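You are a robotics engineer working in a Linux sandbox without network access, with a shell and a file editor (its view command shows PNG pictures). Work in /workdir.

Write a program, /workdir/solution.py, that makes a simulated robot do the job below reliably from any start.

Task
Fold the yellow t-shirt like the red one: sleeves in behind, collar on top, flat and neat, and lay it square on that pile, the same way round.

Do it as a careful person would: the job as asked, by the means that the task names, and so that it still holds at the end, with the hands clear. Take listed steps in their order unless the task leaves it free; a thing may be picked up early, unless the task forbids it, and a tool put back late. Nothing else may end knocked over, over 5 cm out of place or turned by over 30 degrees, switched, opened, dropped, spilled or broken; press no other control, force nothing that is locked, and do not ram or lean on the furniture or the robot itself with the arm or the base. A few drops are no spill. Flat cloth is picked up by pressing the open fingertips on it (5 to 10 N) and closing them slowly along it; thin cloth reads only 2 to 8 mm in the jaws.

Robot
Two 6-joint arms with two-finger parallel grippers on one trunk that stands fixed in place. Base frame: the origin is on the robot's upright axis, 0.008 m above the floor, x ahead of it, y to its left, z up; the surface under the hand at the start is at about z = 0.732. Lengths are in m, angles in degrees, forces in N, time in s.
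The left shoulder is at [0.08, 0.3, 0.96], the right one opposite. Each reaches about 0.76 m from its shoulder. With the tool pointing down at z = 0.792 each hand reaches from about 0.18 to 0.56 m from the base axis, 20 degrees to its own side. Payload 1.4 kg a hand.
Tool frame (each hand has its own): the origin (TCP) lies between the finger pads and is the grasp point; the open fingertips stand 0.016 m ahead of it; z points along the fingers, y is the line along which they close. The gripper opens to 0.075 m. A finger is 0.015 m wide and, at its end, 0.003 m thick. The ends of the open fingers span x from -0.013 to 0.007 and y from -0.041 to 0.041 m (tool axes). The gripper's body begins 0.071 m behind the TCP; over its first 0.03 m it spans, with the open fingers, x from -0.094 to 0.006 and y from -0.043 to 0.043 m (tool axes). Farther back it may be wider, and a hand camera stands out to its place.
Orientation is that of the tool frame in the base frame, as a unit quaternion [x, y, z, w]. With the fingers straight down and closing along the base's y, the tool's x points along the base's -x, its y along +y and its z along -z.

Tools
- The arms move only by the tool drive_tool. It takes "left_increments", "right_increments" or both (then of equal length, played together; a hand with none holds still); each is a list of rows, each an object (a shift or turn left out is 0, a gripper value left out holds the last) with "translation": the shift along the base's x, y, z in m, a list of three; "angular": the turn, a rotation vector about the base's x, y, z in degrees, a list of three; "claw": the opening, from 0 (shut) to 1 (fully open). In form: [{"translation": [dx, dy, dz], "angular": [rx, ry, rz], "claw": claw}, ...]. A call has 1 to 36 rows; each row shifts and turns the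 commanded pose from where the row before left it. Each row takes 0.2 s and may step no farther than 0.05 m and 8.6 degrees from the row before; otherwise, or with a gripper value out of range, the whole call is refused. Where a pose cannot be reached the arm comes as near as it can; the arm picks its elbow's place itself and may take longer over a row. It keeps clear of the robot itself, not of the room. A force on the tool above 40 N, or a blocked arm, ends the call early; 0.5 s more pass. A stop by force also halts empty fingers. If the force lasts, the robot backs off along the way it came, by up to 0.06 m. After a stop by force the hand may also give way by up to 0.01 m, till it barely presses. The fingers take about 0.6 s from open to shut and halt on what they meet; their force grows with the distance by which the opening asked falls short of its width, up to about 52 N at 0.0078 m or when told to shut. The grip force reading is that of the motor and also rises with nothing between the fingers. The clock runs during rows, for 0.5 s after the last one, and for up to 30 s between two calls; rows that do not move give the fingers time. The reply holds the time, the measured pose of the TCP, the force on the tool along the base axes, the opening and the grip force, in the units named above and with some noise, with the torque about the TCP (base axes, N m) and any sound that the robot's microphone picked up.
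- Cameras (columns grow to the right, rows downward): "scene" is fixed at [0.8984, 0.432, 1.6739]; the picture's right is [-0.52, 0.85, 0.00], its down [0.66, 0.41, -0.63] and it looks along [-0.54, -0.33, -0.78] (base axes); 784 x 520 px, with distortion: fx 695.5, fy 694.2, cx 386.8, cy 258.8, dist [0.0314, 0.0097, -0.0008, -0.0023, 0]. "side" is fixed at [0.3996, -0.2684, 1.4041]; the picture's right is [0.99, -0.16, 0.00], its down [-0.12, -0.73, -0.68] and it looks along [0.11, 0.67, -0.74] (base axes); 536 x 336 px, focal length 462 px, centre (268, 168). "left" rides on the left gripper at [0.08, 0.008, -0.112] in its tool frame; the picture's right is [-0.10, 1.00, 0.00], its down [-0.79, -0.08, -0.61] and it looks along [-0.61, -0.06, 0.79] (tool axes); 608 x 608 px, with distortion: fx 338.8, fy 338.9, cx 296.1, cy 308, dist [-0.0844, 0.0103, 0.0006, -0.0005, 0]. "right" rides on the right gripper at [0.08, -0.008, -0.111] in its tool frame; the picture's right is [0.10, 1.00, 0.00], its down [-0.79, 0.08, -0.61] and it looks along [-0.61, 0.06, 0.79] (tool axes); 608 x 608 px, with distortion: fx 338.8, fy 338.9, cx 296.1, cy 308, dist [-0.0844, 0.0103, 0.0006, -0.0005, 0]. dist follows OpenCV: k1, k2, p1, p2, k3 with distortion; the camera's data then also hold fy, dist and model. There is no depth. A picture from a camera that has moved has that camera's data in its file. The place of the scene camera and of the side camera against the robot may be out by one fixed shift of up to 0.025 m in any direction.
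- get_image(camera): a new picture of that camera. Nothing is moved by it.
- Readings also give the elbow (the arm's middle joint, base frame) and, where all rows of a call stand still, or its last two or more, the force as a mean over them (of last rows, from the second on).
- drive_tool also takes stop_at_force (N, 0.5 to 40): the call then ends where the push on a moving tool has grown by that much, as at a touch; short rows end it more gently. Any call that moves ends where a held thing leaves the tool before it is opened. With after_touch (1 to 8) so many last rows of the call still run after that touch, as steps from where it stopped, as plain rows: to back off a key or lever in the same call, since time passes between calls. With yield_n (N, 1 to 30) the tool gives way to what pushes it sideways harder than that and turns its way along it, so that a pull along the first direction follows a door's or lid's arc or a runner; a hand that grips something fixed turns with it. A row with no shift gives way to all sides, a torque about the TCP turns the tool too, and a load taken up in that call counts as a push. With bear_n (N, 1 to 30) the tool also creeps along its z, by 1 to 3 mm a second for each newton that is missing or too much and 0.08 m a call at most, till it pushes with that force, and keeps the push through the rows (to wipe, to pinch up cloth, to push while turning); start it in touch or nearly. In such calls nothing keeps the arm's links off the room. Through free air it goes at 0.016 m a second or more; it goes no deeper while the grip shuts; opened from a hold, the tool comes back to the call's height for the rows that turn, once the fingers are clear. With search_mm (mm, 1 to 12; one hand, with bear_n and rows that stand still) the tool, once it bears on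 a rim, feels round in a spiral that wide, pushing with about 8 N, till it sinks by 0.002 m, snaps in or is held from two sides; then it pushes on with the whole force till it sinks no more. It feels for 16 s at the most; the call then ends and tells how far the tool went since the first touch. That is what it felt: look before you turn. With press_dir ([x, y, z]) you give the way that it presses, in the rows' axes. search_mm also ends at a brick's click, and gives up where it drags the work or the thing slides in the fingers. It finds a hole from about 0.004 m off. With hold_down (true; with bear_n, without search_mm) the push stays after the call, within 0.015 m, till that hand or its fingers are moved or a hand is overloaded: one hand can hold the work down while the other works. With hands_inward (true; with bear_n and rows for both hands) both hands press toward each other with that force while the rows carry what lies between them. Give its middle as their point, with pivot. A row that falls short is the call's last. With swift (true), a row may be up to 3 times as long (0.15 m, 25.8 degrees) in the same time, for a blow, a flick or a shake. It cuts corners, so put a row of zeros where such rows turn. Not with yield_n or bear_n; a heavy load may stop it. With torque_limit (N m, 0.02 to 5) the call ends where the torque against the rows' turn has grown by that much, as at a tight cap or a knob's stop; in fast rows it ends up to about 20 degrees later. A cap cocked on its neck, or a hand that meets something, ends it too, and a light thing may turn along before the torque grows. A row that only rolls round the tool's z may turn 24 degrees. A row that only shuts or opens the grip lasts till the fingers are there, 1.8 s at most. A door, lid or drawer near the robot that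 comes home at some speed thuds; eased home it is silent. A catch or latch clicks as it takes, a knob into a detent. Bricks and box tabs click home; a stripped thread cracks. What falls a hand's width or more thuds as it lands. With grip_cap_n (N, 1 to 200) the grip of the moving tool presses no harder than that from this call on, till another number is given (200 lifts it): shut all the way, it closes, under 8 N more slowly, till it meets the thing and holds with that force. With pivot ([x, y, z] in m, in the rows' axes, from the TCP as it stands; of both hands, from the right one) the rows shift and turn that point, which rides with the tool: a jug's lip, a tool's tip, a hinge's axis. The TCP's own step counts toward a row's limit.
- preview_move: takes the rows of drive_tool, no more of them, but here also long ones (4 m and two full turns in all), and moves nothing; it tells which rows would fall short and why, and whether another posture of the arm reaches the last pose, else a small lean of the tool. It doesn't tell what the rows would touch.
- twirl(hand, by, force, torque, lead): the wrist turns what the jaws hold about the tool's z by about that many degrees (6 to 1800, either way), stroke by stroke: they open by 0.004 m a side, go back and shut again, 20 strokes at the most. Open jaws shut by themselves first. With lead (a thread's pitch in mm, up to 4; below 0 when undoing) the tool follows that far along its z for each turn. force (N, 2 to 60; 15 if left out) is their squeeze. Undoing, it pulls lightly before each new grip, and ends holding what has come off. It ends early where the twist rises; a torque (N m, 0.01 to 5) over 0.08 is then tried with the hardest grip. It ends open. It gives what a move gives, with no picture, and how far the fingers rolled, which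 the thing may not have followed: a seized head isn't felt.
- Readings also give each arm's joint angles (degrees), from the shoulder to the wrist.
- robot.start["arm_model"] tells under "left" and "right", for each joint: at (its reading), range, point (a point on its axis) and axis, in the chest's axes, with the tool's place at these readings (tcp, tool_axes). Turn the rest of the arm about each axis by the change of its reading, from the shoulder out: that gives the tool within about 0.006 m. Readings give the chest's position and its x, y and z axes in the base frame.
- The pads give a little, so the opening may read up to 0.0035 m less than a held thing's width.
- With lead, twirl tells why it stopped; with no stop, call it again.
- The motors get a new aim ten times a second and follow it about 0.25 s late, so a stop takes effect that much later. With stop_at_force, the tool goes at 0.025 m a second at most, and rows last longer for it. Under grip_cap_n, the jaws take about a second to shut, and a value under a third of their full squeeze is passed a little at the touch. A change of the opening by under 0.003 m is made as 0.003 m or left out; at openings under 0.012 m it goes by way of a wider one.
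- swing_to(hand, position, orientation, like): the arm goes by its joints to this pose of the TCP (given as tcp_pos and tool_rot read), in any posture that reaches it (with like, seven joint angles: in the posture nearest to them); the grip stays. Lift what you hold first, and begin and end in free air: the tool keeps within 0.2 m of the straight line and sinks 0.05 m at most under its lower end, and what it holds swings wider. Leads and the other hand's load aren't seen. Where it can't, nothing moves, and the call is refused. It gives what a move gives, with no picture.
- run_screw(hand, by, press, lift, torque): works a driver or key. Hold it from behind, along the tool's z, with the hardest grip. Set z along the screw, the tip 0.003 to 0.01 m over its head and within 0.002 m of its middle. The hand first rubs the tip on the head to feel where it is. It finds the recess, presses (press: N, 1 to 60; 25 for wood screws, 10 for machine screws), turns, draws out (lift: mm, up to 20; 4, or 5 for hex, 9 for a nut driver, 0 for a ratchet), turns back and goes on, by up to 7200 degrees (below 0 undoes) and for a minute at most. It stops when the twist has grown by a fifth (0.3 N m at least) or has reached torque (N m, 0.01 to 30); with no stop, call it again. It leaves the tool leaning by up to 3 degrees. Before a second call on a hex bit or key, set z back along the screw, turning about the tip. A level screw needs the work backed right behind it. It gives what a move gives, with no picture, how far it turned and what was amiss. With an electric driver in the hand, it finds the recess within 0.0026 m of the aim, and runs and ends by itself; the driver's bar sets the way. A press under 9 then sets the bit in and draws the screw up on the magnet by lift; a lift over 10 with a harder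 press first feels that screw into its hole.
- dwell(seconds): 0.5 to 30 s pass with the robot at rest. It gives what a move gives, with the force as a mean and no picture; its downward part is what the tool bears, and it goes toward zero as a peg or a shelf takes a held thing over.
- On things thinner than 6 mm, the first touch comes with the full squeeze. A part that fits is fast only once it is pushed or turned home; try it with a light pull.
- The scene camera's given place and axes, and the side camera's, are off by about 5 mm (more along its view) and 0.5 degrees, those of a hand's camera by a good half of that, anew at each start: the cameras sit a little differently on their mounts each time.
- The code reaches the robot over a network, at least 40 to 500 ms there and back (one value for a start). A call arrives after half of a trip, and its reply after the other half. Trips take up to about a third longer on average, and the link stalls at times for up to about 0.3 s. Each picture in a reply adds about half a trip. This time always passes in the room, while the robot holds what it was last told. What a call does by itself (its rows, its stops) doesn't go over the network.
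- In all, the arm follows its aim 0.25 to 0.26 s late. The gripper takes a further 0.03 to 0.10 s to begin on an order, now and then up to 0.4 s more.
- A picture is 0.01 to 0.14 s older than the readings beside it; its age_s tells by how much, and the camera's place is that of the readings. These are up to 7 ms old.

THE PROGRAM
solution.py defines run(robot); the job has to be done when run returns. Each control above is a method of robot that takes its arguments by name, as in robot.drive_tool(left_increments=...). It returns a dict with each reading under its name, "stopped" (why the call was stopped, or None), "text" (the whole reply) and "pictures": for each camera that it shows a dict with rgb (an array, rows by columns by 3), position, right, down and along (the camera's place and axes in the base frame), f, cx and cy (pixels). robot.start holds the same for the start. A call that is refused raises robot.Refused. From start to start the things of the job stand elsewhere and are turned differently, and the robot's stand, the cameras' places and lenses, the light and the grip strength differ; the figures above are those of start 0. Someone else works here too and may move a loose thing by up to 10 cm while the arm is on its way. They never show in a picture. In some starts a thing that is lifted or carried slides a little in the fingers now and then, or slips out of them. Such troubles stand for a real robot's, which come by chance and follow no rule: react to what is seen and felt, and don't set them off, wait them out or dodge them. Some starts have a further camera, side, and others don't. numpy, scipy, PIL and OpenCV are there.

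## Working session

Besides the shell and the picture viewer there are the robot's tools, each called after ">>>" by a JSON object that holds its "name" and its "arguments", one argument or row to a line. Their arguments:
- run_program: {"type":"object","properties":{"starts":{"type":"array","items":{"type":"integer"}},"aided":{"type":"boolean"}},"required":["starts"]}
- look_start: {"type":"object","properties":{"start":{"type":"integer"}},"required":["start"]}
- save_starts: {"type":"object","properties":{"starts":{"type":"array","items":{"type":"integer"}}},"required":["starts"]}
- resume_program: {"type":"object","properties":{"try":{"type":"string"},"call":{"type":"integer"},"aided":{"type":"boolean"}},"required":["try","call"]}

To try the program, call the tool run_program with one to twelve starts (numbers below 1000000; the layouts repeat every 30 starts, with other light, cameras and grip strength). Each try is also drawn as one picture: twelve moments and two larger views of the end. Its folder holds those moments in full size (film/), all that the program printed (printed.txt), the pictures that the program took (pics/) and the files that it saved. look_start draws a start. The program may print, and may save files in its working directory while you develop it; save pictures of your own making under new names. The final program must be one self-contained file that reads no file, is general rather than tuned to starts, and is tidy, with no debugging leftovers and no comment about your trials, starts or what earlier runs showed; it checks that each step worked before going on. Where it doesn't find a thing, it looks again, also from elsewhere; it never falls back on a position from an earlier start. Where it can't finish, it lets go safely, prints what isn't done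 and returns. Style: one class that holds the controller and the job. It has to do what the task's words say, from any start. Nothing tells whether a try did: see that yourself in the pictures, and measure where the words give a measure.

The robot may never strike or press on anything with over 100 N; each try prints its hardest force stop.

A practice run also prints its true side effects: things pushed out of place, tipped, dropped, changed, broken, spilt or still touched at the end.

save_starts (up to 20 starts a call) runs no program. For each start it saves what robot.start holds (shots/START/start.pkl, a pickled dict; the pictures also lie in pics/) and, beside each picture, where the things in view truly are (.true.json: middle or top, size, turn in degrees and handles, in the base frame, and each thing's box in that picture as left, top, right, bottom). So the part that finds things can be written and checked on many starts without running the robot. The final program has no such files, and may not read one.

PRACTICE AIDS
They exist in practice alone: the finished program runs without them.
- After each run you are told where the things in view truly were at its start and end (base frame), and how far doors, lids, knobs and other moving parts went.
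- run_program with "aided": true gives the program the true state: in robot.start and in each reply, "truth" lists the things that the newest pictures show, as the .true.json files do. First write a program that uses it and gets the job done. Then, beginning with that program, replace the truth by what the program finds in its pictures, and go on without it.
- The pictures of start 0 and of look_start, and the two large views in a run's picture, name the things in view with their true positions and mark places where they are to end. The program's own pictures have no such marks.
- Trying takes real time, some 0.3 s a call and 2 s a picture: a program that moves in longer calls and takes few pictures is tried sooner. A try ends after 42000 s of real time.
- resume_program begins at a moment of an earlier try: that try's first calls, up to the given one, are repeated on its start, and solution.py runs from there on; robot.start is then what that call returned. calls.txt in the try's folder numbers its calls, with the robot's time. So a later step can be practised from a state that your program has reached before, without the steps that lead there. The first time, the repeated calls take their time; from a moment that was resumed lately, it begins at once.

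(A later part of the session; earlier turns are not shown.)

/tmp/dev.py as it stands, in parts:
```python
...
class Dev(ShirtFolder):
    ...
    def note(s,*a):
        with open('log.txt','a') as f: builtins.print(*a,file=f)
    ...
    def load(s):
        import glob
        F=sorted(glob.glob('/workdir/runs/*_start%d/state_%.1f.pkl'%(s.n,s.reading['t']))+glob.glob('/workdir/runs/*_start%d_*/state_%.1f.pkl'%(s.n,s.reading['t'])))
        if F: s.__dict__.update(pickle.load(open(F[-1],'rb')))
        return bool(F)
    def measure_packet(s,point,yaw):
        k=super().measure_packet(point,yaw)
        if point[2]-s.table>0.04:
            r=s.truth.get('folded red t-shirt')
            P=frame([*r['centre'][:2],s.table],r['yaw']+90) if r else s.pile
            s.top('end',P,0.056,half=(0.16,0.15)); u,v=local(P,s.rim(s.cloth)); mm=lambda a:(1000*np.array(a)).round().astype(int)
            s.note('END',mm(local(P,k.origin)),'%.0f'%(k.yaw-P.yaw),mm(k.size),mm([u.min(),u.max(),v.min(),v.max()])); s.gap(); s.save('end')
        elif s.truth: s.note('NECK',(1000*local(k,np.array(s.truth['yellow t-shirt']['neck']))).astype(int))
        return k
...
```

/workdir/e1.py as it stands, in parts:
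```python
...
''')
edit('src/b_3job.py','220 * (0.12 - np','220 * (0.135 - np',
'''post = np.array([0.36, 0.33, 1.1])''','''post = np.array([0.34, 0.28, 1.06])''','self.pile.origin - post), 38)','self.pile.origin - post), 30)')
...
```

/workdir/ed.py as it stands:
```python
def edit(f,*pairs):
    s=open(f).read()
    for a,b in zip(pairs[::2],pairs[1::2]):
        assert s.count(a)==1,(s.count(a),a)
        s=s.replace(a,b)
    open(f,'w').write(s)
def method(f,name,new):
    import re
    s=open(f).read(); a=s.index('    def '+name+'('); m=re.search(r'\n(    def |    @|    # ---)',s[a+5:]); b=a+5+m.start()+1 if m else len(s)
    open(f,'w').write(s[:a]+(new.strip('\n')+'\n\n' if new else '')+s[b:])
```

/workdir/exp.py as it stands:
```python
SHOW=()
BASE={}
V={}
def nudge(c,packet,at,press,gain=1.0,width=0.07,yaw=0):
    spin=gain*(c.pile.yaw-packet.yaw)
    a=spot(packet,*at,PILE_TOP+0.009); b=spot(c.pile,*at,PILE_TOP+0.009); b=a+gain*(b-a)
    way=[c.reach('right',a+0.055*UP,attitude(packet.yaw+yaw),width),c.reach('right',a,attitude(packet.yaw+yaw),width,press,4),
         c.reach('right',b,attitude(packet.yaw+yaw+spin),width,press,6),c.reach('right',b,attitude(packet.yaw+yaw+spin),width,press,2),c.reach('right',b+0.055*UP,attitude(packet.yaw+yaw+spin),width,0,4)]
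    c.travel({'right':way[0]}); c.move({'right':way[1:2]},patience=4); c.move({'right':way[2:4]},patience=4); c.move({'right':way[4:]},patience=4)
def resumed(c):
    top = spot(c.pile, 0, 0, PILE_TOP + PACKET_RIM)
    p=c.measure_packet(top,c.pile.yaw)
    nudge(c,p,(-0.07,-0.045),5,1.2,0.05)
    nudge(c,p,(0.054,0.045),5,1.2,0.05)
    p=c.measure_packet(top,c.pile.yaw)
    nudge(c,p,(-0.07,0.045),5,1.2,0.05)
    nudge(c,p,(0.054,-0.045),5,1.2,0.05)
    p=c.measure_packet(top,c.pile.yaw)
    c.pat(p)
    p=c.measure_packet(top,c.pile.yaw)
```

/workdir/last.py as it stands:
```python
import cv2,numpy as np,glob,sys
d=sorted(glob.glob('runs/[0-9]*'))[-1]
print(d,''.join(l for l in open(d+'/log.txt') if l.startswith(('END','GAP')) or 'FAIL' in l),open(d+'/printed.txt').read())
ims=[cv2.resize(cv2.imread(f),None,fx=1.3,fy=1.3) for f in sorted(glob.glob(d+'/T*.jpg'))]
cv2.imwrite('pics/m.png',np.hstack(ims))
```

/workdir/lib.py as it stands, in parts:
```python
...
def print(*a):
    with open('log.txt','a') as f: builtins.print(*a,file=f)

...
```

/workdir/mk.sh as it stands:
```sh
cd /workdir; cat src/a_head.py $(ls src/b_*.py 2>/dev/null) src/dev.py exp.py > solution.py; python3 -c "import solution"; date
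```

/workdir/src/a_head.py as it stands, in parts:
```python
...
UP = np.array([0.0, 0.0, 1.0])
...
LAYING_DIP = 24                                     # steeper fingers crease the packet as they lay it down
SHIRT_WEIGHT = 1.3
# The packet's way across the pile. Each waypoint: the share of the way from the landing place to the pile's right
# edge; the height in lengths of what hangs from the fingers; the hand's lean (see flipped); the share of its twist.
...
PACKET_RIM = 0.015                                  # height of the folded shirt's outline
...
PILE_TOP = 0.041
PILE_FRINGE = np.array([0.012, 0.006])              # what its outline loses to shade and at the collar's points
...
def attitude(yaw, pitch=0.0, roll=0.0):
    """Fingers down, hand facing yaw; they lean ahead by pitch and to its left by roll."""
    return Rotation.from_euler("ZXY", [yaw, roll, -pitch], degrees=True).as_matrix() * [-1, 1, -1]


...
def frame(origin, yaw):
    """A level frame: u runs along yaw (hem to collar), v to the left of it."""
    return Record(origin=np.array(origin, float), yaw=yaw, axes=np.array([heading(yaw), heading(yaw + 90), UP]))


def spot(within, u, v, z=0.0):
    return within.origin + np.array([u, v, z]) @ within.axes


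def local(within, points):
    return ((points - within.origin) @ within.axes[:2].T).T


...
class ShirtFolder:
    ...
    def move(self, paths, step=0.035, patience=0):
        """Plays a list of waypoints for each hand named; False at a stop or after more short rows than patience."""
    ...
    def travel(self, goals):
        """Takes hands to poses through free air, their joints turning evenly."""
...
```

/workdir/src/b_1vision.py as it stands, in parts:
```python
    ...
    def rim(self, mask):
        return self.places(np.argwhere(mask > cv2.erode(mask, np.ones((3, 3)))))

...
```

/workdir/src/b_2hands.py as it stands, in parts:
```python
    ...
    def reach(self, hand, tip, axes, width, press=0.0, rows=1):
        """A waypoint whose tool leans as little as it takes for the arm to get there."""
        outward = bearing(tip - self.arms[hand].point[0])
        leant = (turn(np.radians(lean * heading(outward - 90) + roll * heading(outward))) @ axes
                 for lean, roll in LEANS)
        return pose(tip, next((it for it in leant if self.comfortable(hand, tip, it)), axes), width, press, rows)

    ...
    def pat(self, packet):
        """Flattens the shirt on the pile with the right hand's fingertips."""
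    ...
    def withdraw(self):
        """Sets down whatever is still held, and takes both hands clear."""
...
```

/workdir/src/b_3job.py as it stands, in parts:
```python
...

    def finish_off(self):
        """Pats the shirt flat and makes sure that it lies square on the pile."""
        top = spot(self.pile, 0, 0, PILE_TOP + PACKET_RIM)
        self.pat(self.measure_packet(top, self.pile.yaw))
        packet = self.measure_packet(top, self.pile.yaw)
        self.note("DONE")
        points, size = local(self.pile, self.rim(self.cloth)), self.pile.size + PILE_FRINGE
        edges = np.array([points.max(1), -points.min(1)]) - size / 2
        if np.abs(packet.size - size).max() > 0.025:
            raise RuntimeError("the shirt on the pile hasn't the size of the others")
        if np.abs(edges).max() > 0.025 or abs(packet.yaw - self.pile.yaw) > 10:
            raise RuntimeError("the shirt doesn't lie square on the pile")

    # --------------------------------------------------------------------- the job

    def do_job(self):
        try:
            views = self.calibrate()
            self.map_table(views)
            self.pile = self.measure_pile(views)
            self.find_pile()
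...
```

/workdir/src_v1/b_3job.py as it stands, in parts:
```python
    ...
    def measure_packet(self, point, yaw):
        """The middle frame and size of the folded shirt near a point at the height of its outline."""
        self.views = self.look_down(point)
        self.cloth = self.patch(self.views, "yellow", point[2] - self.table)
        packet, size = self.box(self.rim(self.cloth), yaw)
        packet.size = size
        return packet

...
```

View /workdir/pics/m.png

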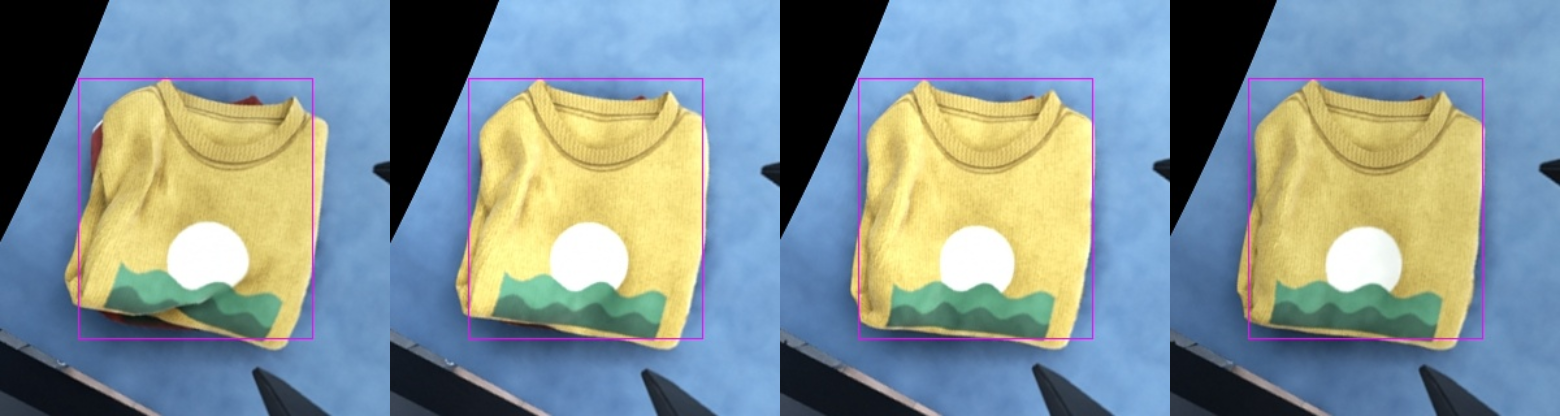

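```bash
cd /workdir && cp -r src src_056 && cat ed.py && python3 - <<'E'
from ed import *
method('src/b_2hands.py','pat','''    def pat(self, packet, goal):
        """Flattens the shirt on the pile with the right hand's fingertips, stroking it toward the frame goal."""
        by_shoulder = np.linalg.norm(local(packet, self.arms["right"].point[0])) < 0.27
        axes = attitude(packet.yaw, -22 if by_shoulder else 0)
        strokes = [(spot(packet, *at, PILE_TOP), STROKE_GAIN * (spot(goal, *at) - spot(packet, *at)))
                   for at in product((0.054, -0.008, -0.07), (0.045, -0.045))]
        # Pushed cloth buckles, so the strokes that pull go first.
        strokes.sort(key=lambda stroke: (packet.origin - stroke[0]) @ stroke[1])
        path = [self.reach("right", start + share * way + z * UP, axes, 0.05, press, rows) for start, way in strokes
                for share, z, press, rows in ((0, 0.062, 0, 2), (0, 0.007, 7, 4), (1, 0.007, 7, STROKE_ROWS), (1, 0.007, 7, 1), (1, 0.062, 0, 3))]
        if self.travel({"right": path[0]}):
            self.move({"right": path[1:]}, patience=8)
''')
method('src/b_3job.py','finish_off','''    def finish_off(self):
        """Pats the shirt flat, strokes it into place if need be, and makes sure that it lies square on the pile."""
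        top, size = spot(self.pile, 0, 0, PILE_TOP + PACKET_RIM), self.pile.size + PILE_FRINGE
        packet = goal = self.measure_packet(top, self.pile.yaw)
        for _ in range(4):
            self.pat(packet, goal)
            packet, goal = self.measure_packet(top, self.pile.yaw), self.pile
            off = max(np.linalg.norm(spot(packet, *corner) - spot(goal, *corner))
                      for corner in product(*np.outer(size, [-0.5, 0.5])))
            self.note("OFF", round(1000 * off))
            if not SQUARE_ENOUGH < off < 0.06:
                break
        self.note("DONE")
        points = local(self.pile, self.rim(self.cloth))
        edges = np.array([points.max(1), -points.min(1)]) - size / 2
        if np.abs(packet.size - size).max() > 0.025:
            raise RuntimeError("the shirt on the pile hasn't the size of the others")
        if np.abs(edges).max() > 0.025 or abs(packet.yaw - self.pile.yaw) > 10:
            raise RuntimeError("the shirt doesn't lie square on the pile")
''')
edit('src/a_head.py','SHIRT_WEIGHT = 1.3\n','''STROKE_GAIN = 1.2                                   # the cloth lags behind the fingertips that stroke it
STROKE_ROWS = 4
SQUARE_ENOUGH = 0.013                               # of the shirt's corners from the pile's
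SHIRT_WEIGHT = 1.3
''')
open('exp.py','w').write('''SHOW=()
BASE={}
V={}
def resumed(c):
    c.finish_off(); c.withdraw()
''')
E
sed -i "s/('END','GAP')/('END','GAP','OFF')/" last.py; sh mk.sh; grep -n "t=\|END" runs/056_start88/log.txt | tail -12; tail -16 runs/056_start88/calls.txt
```

```text
def edit(f,*pairs):
    s=open(f).read()
    for a,b in zip(pairs[::2],pairs[1::2]):
        assert s.count(a)==1,(s.count(a),a)
        s=s.replace(a,b)
    open(f,'w').write(s)
def method(f,name,new):
    import re
    s=open(f).read(); a=s.index('    def '+name+'('); m=re.search(r'\n(    def |    @|    # ---)',s[a+5:]); b=a+5+m.start()+1 if m else len(s)
    open(f,'w').write(s[:a]+(new.strip('\n')+'\n\n' if new else '')+s[b:])
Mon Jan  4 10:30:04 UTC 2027
173:carry t=203.3 real=828 
175:lay_on_pile t=206.4 real=863 
177:travel t=211.2 real=866 
179:END [  4 -16] -0 [192 186] [ -92  100 -109   77]
181:travel t=216.0 real=870 
183:pat t=231.6 real=1046 
185:travel t=234.7 real=1048 
187:END [  0 -17] 2 [194 185] [ -96   99 -110   75]
190:withdraw t=237.0 real=1050 
192:withdraw t=237.9 real=1051 
194:travel t=240.3 real=1052 
196:travel t=244.9 real=1055 
118 200.1 s drive_tool
119 203.3 s drive_tool
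120 206.4 s drive_tool
121 211.2 s drive_tool
122 212.4 s dwell
123 212.5 s get_image
124 216.0 s drive_tool
125 223.9 s drive_tool
126 231.6 s drive_tool
127 234.7 s drive_tool
128 235.9 s dwell
129 236.1 s get_image
130 237.0 s drive_tool
131 237.9 s drive_tool
132 240.3 s drive_tool
133 244.9 s drive_tool
```

>>> {"name": "resume_program", "arguments": {
  "try": "056_start116",
  "call": 131,
  "aided": false
}}

```text
start 116: the program ran to its end; ended at 339 s after 35 calls; force stops 0; side effects: none; picture: runs/059_start116/film.png
truly, at the start (base frame, m): yellow t-shirt middle [0.41, 0.099, 0.735], its own corners (two of the hem, then the upper outer ends) [[0.22, -0.07, 0.735], [0.192, 0.23, 0.735], [0.49, 0.337, 0.736], [0.532, -0.121, 0.736]], the middle of its top edge [0.589, 0.115, 0.735], 100% lying open; folded red t-shirt middle [0.315, -0.316, 0.763], turned -64.0 degrees; folded white t-shirt middle [0.317, -0.308, 0.743], turned -66.0 degrees
truly, at the end (base frame, m): yellow t-shirt middle [0.302, -0.32, 0.785], its own corners (two of the hem, then the upper outer ends) [[0.382, -0.273, 0.779], [0.39, -0.321, 0.779], [0.307, -0.269, 0.783], [0.337, -0.346, 0.793]], the middle of its top edge [0.397, -0.286, 0.777], 28% lying open; folded red t-shirt middle [0.314, -0.317, 0.763], turned -63.0 degrees; folded white t-shirt middle [0.317, -0.308, 0.743], turned -66.0 degrees
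```

```bash
cd /workdir && python3 last.py
```

```text
runs/059_start116 END [ 2 -5] -12 [190 183] [-107   98  -99  100]
END [ 0 -1] -11 [193 180] [-108  100  -96  101]
OFF 25
END [ 1 -3] -11 [195 180] [-108  102  -93  100]
OFF 28
END [0 1] -8 [198 179] [-108   99  -87  100]
OFF 20
END [-2  1] -7 [196 178] [-107   99  -88   98]
OFF 18
 
```

View /workdir/pics/m.png

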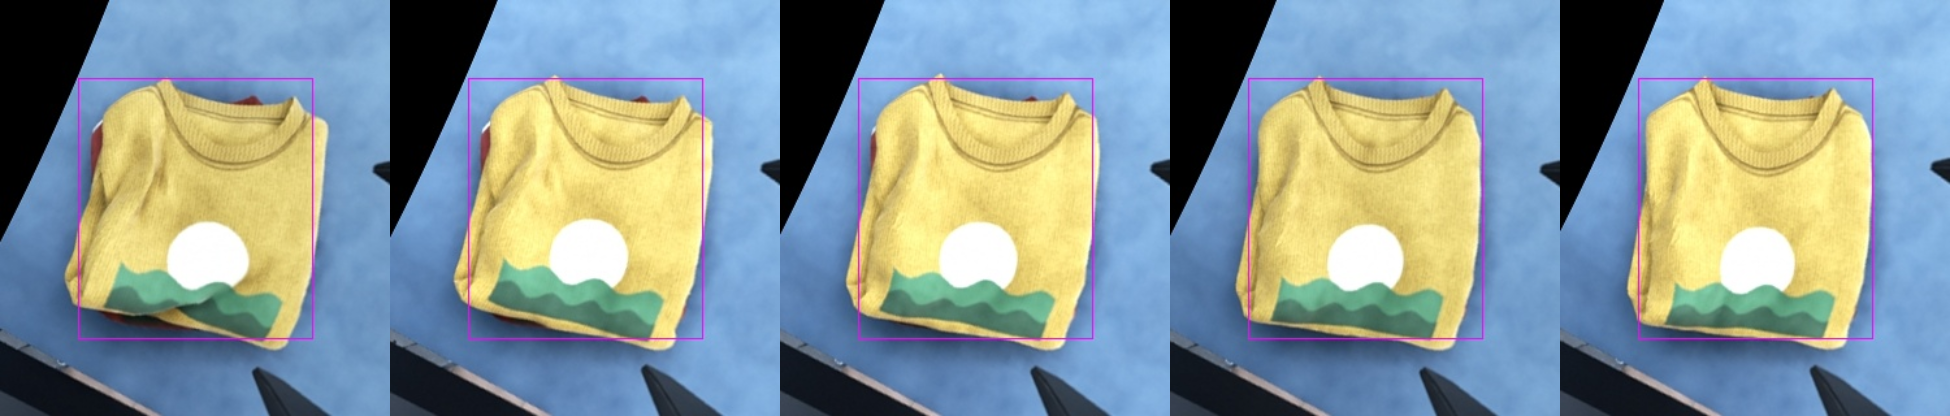

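```bash
cd /workdir && grep -A1 "^nudge" runs/058_start116/log.txt | grep "r \[" | cut -c1-140; grep -n "122 " runs/056_start88/calls.txt; ls runs/056_start88/*.pkl
```

```text
    r [ 0.2576 -0.3845  0.0491] err [-3.4 -1.6 -0.9] [ 0.1  0.2 -0.1] F [-2.2, 0.9, 7.4] w 0.05 0.1 q [-20  10 139  29  88 -27]
    r [ 0.2545 -0.3885  0.0498] err [-18.8   3.1  -0.2] [ 1.   3.6 -1. ] F [-3.2, 1.7, 6.9] w 0.0496 0.1 q [-19  12 138  32  88 -40]
    r [ 0.2708 -0.3948  0.1017] err [-2.6 -3.2 -3.3] [-0.1  0.5 -0. ] F [1.6, 0.3, -1.2] w 0.05 0.0 q [-19   4 131  43  88 -41]
    r [ 0.3564 -0.2696  0.047 ] err [-2.7 -4.4 -3. ] [-0.1  0.3 -0.4] F [-1.2, 0.3, 7.0] w 0.05 0.7 q [  6  26 117  35  88  -1]
    r [ 0.3478 -0.258   0.0485] err [ 9.3 -6.  -1.5] [-0.5 -2.7 -0.4] F [3.4, -0.5, 2.3] w 0.05 0.0 q [ 10  22 123  31  89 -11]
    r [ 0.336  -0.256   0.1044] err [-2.5 -4.  -0.6] [-0.6  0.6  0.2] F [-0.4, -0.2, -0.7] w 0.05 0.0 q [ 11  16 117  47  89 -11]
    r [ 0.2343 -0.2995  0.0476] err [-0.3 -1.7 -2.4] [-0.  -0.4 -0.1] F [0.5, 0.3, 10.5] w 0.05 0.9 q [  1   7 145  30  88  -8]
    r [ 0.2303 -0.3059  0.0487] err [-0.1  6.1 -1.3] [ 1.9 -0.2 -0.5] F [1.1, 3.8, 7.3] w 0.05 0.0 q [  0   6 146  31  86 -21]
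    r [ 0.2269 -0.3134  0.1035] err [-3.5 -1.4 -1.5] [ 0.3  0.1 -0.2] F [-0.1, 0.0, -0.9] w 0.05 0.1 q [ -1  -4 140  47  88 -22]
    r [ 0.3764 -0.3496  0.0481] err [-3.2 -2.3 -1.9] [ 0.   0.3 -0.5] F [-1.8, 0.5, 4.9] w 0.05 0.1 q [ -8  30 111  38  88 -17]
    r [ 0.3802 -0.3427  0.0487] err [ -2.6 -10.5  -1.3] [-1.7  0.2 -0.5] F [1.5, -2.1, 6.1] w 0.05 0.1 q [ -4  29 112  37  90 -25]
    r [ 0.3806 -0.3376  0.1026] err [-2.1 -5.4 -2.4] [-0.6  0.9 -0. ] F [-0.5, -0.1, -2.4] w 0.05 0.0 q [ -4  24 106  50  89 -25]
122:122 212.4 s dwell
runs/056_start88/state_146.5.pkl
runs/056_start88/state_169.8.pkl
runs/056_start88/state_212.4.pkl
runs/056_start88/state_235.9.pkl
```

```bash
cd /workdir && python3 - <<'E'
from ed import *
method('src/b_2hands.py','pat','''    def pat(self, packet, goal, press):
        """Flattens the shirt on the pile with the right hand's fingertips, stroking it toward the frame goal."""
        by_shoulder = np.linalg.norm(local(packet, self.arms["right"].point[0])) < 0.27
        axes = attitude(packet.yaw, -22 if by_shoulder else 0)
        strokes = [(spot(packet, *at, PILE_TOP), spot(goal, *at) - spot(packet, *at))
                   for at in product((0.054, -0.008, -0.07), (0.045, -0.045))]
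        path = []
        # Pushed cloth buckles, so the strokes that pull go first.
        for start, way in sorted(strokes, key=lambda stroke: (packet.origin - stroke[0]) @ stroke[1]):
            end = start + way * (1 + STROKE_LAG / max(STROKE_LAG, np.linalg.norm(way)))
            path += [self.reach("right", at + z * UP, axes, 0.05, push, rows) for at, z, push, rows in (
                (start, 0.062, 0, 2), (start, 0.007, press, 4), (end, 0.007, press, 3), (end, 0.007, press, 2),
                (end, 0.062, 0, 3))]
        if self.travel({"right": path[0]}):
            self.move({"right": path[1:]}, patience=8)
''')
edit('src/b_3job.py','''        packet = goal = self.measure_packet(top, self.pile.yaw)
        for _ in range(4):
            self.pat(packet, goal)
''','''        packet = goal = self.measure_packet(top, self.pile.yaw)
        for press in (7, STROKE_PRESS, STROKE_PRESS, STROKE_PRESS):
            self.pat(packet, goal, press)
''')
edit('src/a_head.py','''STROKE_GAIN = 1.2                                   # the cloth lags behind the fingertips that stroke it
STROKE_ROWS = 4
''','''STROKE_LAG = 0.012                                  # of stroked cloth, behind the place the hand is sent to
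STROKE_PRESS = 3.5
''')
E
sh mk.sh
```

```text
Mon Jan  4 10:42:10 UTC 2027
```

>>> {"name": "resume_program", "arguments": {
  "try": "056_start116",
  "call": 131,
  "aided": false
}}

```text
start 116: the program ran to its end; ended at 312 s after 28 calls; force stops 0; side effects: none; picture: runs/060_start116/film.png
truly, at the start (base frame, m): yellow t-shirt middle [0.41, 0.099, 0.735], its own corners (two of the hem, then the upper outer ends) [[0.22, -0.07, 0.735], [0.192, 0.23, 0.735], [0.49, 0.337, 0.736], [0.532, -0.121, 0.736]], the middle of its top edge [0.589, 0.115, 0.735], 100% lying open; folded red t-shirt middle [0.315, -0.316, 0.763], turned -64.0 degrees; folded white t-shirt middle [0.317, -0.308, 0.743], turned -66.0 degrees
truly, at the end (base frame, m): yellow t-shirt middle [0.302, -0.323, 0.785], its own corners (two of the hem, then the upper outer ends) [[0.38, -0.275, 0.78], [0.39, -0.32, 0.779], [0.302, -0.274, 0.783], [0.336, -0.349, 0.793]], the middle of its top edge [0.394, -0.277, 0.776], 28% lying open; folded red t-shirt middle [0.315, -0.316, 0.763], turned -64.0 degrees; folded white t-shirt middle [0.317, -0.308, 0.743], turned -66.0 degrees
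```

```bash
cd /workdir && python3 last.py; cp pics/m.png pics/m1.png
```

```text
runs/060_start116 END [ 2 -5] -12 [190 183] [-107   98  -99  100]
END [ 0 -1] -10 [193 180] [-108  100  -97  101]
OFF 25
END [-4 -3] -4 [198 177] [-107   95  -90   90]
OFF 14
END [-2  0] -2 [202 176] [-106   97  -86   91]
OFF 7
 
```

>>> {"name": "resume_program", "arguments": {
  "try": "056_start88",
  "call": 122,
  "aided": false
}}

```text
start 88: the program ran to its end; ended at 280 s after 21 calls; force stops 0; side effects: none; picture: runs/061_start88/film.png
truly, at the start (base frame, m): yellow t-shirt middle [0.505, 0.081, 0.739], its own corners (two of the hem, then the upper outer ends) [[0.262, 0.006, 0.739], [0.361, 0.291, 0.739], [0.676, 0.266, 0.74], [0.526, -0.169, 0.74]], the middle of its top edge [0.675, 0.023, 0.739], 100% lying open; folded red t-shirt middle [0.546, -0.324, 0.767], turned -110.0 degrees; folded white t-shirt middle [0.551, -0.321, 0.747], turned -112.0 degrees
truly, at the end (base frame, m): yellow t-shirt middle [0.536, -0.322, 0.789], its own corners (two of the hem, then the upper outer ends) [[0.626, -0.327, 0.785], [0.596, -0.397, 0.786], [0.562, -0.301, 0.786], [0.546, -0.362, 0.792]], the middle of its top edge [0.633, -0.353, 0.779], 28% lying open; folded red t-shirt middle [0.548, -0.32, 0.767], turned -112.0 degrees; folded white t-shirt middle [0.552, -0.318, 0.747], turned -114.0 degrees
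```

```bash
cd /workdir && python3 last.py; python3 - <<'E'
import cv2,numpy as np
a,b=cv2.imread('pics/m1.png'),cv2.imread('pics/m.png');w=max(a.shape[1],b.shape[1])
cv2.imwrite('pics/m.png',np.vstack([np.pad(i,((0,0),(0,w-i.shape[1]),(0,0))) for i in (a,b)]))
E
```

```text
runs/061_start88 END [  4 -16] 1 [193 185] [ -92  101 -109   76]
END [  0 -17] 1 [195 184] [ -98   98 -109   76]
OFF 18
END [-3  0] 3 [197 176] [-102   98  -89   88]
OFF 9
 
```

View /workdir/pics/m.png

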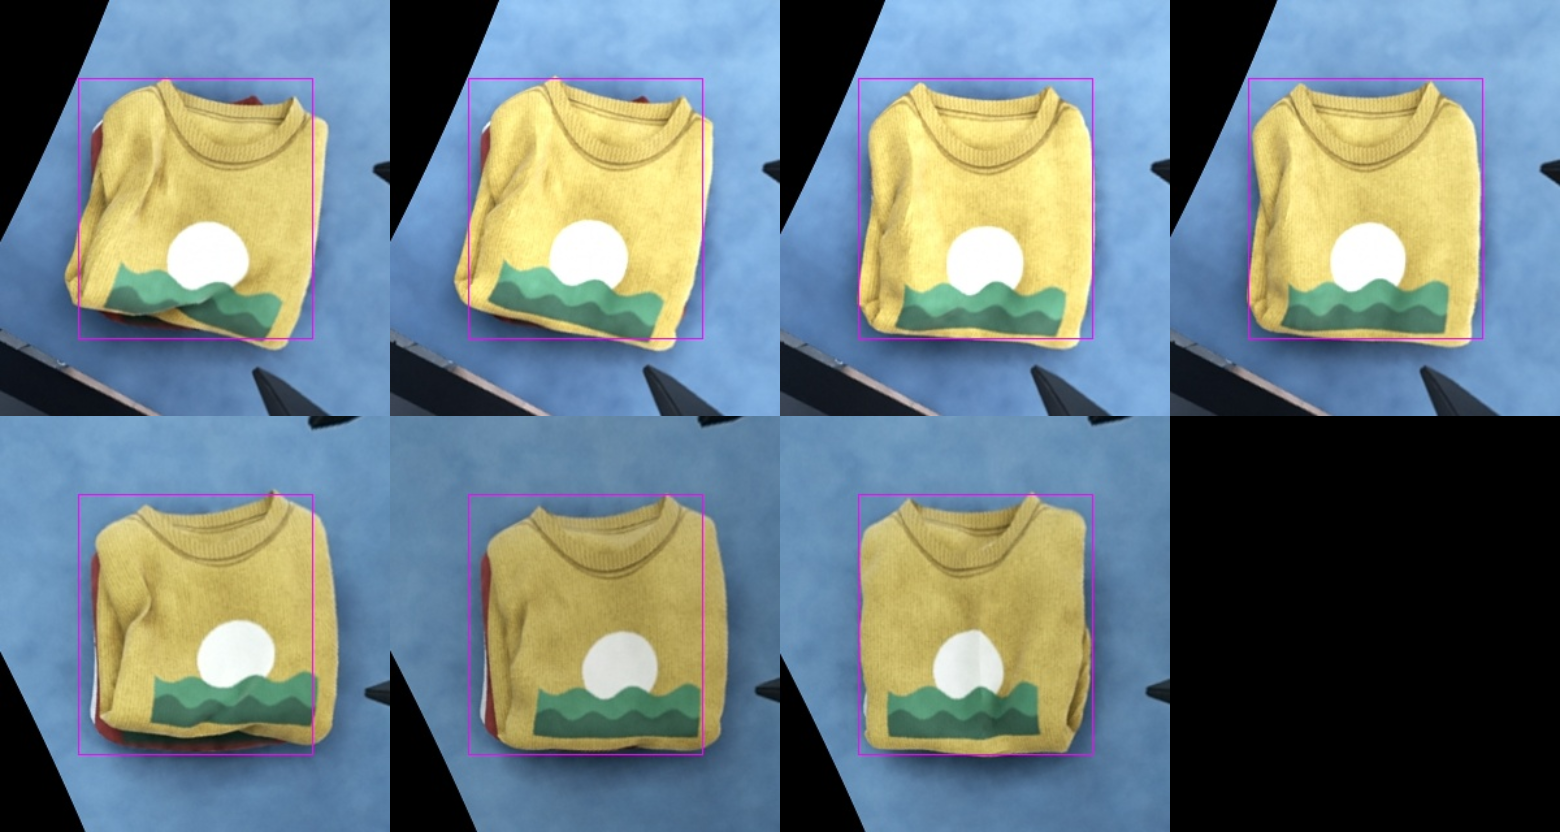

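```bash
cd /workdir && sed -i 's/^BASE={}/BASE=dict(STROKE_PRESS=2.2,STROKE_LAG=0.008)/' exp.py && sed -i "s/('END','GAP','OFF')/('END','GAP','OFF','TOP')/" last.py && sh mk.sh
```

```text
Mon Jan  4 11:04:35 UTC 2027
```

>>> {"name": "resume_program", "arguments": {
  "try": "056_start116",
  "call": 131,
  "aided": true
}}

```text
start 116: the program ran to its end; ended at 310 s after 28 calls; force stops 0; side effects: none; picture: runs/062_start116/film.png
truly, at the start (base frame, m): yellow t-shirt middle [0.41, 0.099, 0.735], its own corners (two of the hem, then the upper outer ends) [[0.22, -0.07, 0.735], [0.192, 0.23, 0.735], [0.49, 0.337, 0.736], [0.532, -0.121, 0.736]], the middle of its top edge [0.589, 0.115, 0.735], 100% lying open; folded red t-shirt middle [0.315, -0.316, 0.763], turned -64.0 degrees; folded white t-shirt middle [0.317, -0.308, 0.743], turned -66.0 degrees
truly, at the end (base frame, m): yellow t-shirt middle [0.3, -0.321, 0.785], its own corners (two of the hem, then the upper outer ends) [[0.379, -0.274, 0.78], [0.389, -0.32, 0.78], [0.303, -0.271, 0.783], [0.336, -0.346, 0.793]], the middle of its top edge [0.391, -0.28, 0.778], 28% lying open; folded red t-shirt middle [0.315, -0.316, 0.763], turned -64.0 degrees; folded white t-shirt middle [0.317, -0.308, 0.743], turned -66.0 degrees
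```

```bash
cd /workdir && python3 last.py | cut -c1-60; cp pics/m.png pics/m1.png
```

```text
runs/062_start116 TOP end top 0.093 0.26 [[0.061, -0.366], [
END [ 0 -7] -12 [190 183] [-109   95 -100   97]
GAP 40 85
TOP end top 0.078 0.27 [[0.065, -0.364], [0.061, -0.407], [-
END [-2 -3] -10 [193 181] [-109   97  -97   98]
GAP 43 84
OFF 26
TOP end top 0.077 0.28 [[0.062, -0.357], [0.061, -0.402], [-
END [-4 -3] -7 [195 179] [-109   97  -91   95]
GAP 44 83
OFF 18
TOP end top 0.077 0.28 [[0.058, -0.353], [0.061, -0.4], [-0.
END [-8  0] -2 [197 178] [-109   92  -88   92]
GAP 47 82
OFF 12
 
```

>>> {"name": "resume_program", "arguments": {
  "try": "056_start88",
  "call": 122,
  "aided": true
}}

```text
start 88: the program ran to its end; ended at 280 s after 21 calls; force stops 0; side effects: none; picture: runs/063_start88/film.png
truly, at the start (base frame, m): yellow t-shirt middle [0.505, 0.081, 0.739], its own corners (two of the hem, then the upper outer ends) [[0.262, 0.006, 0.739], [0.361, 0.291, 0.739], [0.676, 0.266, 0.74], [0.526, -0.169, 0.74]], the middle of its top edge [0.675, 0.023, 0.739], 100% lying open; folded red t-shirt middle [0.546, -0.324, 0.767], turned -110.0 degrees; folded white t-shirt middle [0.551, -0.321, 0.747], turned -112.0 degrees
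truly, at the end (base frame, m): yellow t-shirt middle [0.535, -0.322, 0.789], its own corners (two of the hem, then the upper outer ends) [[0.626, -0.33, 0.784], [0.593, -0.401, 0.787], [0.563, -0.302, 0.786], [0.545, -0.363, 0.794]], the middle of its top edge [0.63, -0.358, 0.779], 29% lying open; folded red t-shirt middle [0.55, -0.316, 0.767], turned -113.0 degrees; folded white t-shirt middle [0.554, -0.314, 0.747], turned -116.0 degrees
```

```bash
cd /workdir && python3 last.py | cut -c1-60; python3 - <<'E'
import cv2,numpy as np
a,b=cv2.imread('pics/m1.png'),cv2.imread('pics/m.png');w=max(a.shape[1],b.shape[1])
cv2.imwrite('pics/m.png',np.vstack([np.pad(i,((0,0),(0,w-i.shape[1]),(0,0))) for i in (a,b)]))
E
```

```text
runs/063_start88 TOP end top 0.095 0.27 [[0.469, -0.352], [0
END [  3 -23] 0 [191 186] [ -92   99 -116   70]
GAP 74 74
TOP end top 0.073 0.29 [[0.468, -0.352], [0.468, -0.429], [0
END [ -1 -24] 2 [195 184] [ -99   97 -117   69]
GAP 76 73
OFF 19
TOP end top 0.070 0.29 [[0.473, -0.343], [0.466, -0.421], [0
END [ -3 -17] 1 [201 178] [-103   98 -106   73]
GAP 78 64
OFF 8
 
```

View /workdir/pics/m.png

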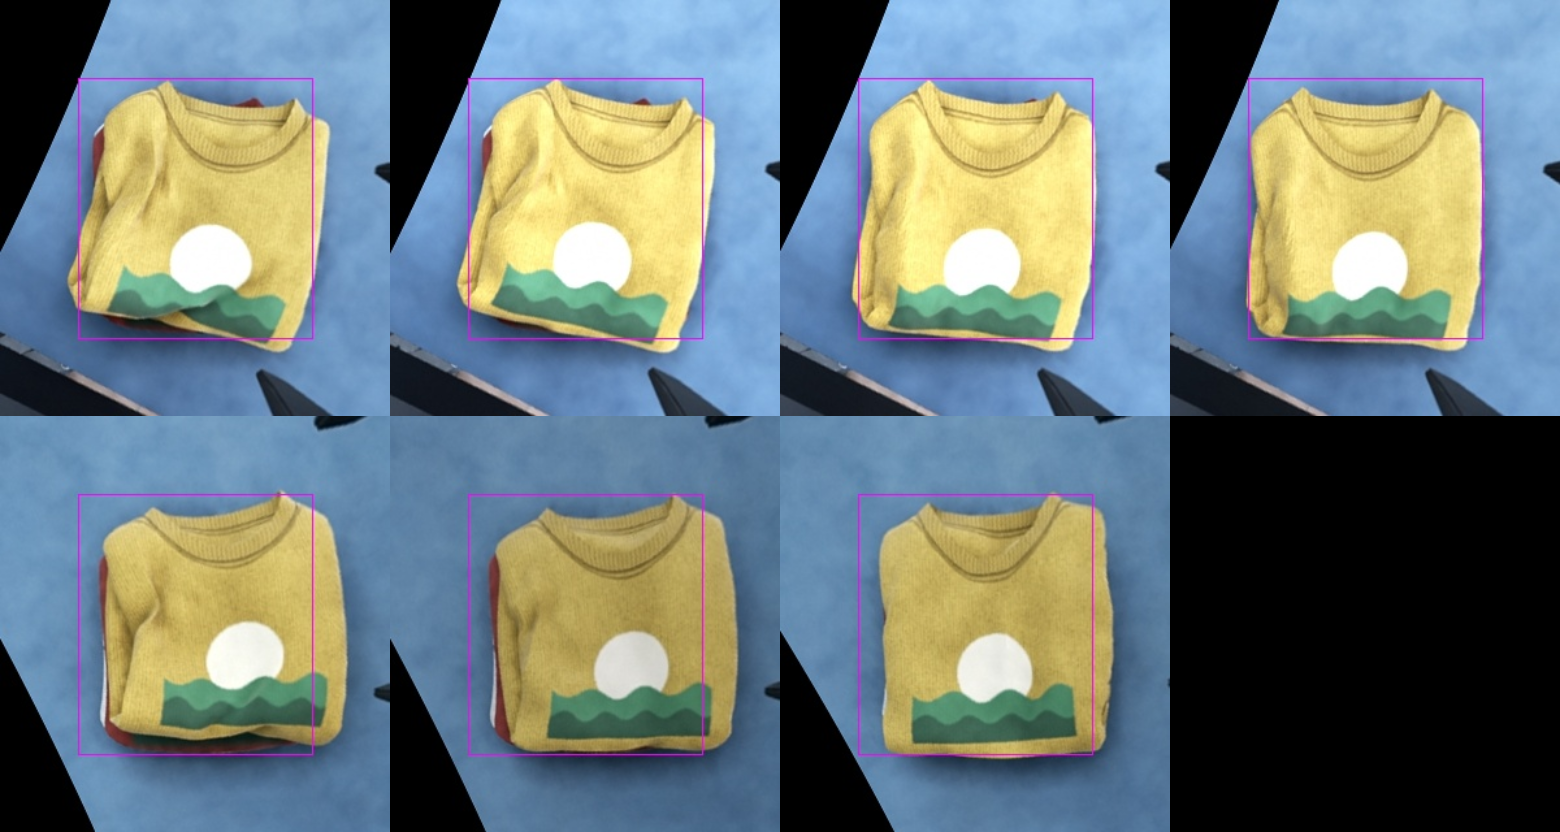

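```bash
cd /workdir && python3 - <<'E'
from ed import *
edit('src/b_2hands.py','''            end = start + way * (1 + STROKE_LAG / max(STROKE_LAG, np.linalg.norm(way)))
''','''            end = start + way * min(2, LONGEST_STROKE / (np.linalg.norm(way) + 1e-9))
''')
edit('src/a_head.py','''STROKE_LAG = 0.012                                  # of stroked cloth, behind the place the hand is sent to
''','''LONGEST_STROKE = 0.027                              # of the fingertips on the pile; the cloth goes half as far
''')
open('exp.py','w').write('''SHOW=()
BASE=dict(MISS=(0,0,0))
V={n:dict(MISS=m) for n,m in zip(range(1000,1012),[(18,0,0),(-20,0,0),(0,20,0),(0,-16,0),(0,0,12),(0,0,-12),(14,14,0),(-14,-12,6),(10,-10,-8),(0,32,0),(30,0,5),(-12,12,-6)])}
def wrong(f):
    def g(s,*a):
        real=s.pile; s.pile=frame(spot(real,MISS[0]/1000,MISS[1]/1000),real.yaw+MISS[2]); s.pile.size=real.size
        try: return f(s,*a)
        finally: s.pile=real
    return g
Dev.plan_scoop=wrong(Dev.plan_scoop); Dev.across_pile=wrong(Dev.across_pile)
def gap(s):
    y,r=s.truth.get('yellow t-shirt'),s.truth.get('folded red t-shirt')
    if y and r:
        P=frame([*r['centre'][:2],s.table],r['yaw']+90); s.P0=getattr(s,'P0',P); mm=lambda a:(1000*np.array(a)).round().astype(int)
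        s.note('TRUE mid',mm(local(P,np.array(y['centre']))),'neck',mm(local(P,np.array(y['neck']))),'top',mm(y['top_z']-s.table),'pile',mm(local(s.P0,P.origin)),round(P.yaw-s.P0.yaw))
Dev.gap=gap
def resumed(c):
    c.finish_off(); c.withdraw()
''')
edit('src/dev.py',"r=s.truth.get('folded red t-shirt')\n","r=None\n")
E
sh mk.sh; python3 -c "
import json,glob
print([ (t['name'],list(t)) for t in (lambda j:j if isinstance(j,list) else j.get('things',j))(json.load(open(sorted(glob.glob('shots/0/pics/*scene.true.json'))[0])))])"
```

```text
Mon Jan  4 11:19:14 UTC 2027
[('yellow t-shirt', ['name', 'centre', 'corners', 'top_z', 'own_corners', 'lies_open', 'neck', 'box']), ('folded red t-shirt', ['name', 'centre', 'size', 'yaw', 'tilt', 'foot_top_z', 'box']), ('folded white t-shirt', ['name', 'centre', 'size', 'yaw', 'tilt', 'foot_top_z', 'box'])]
```

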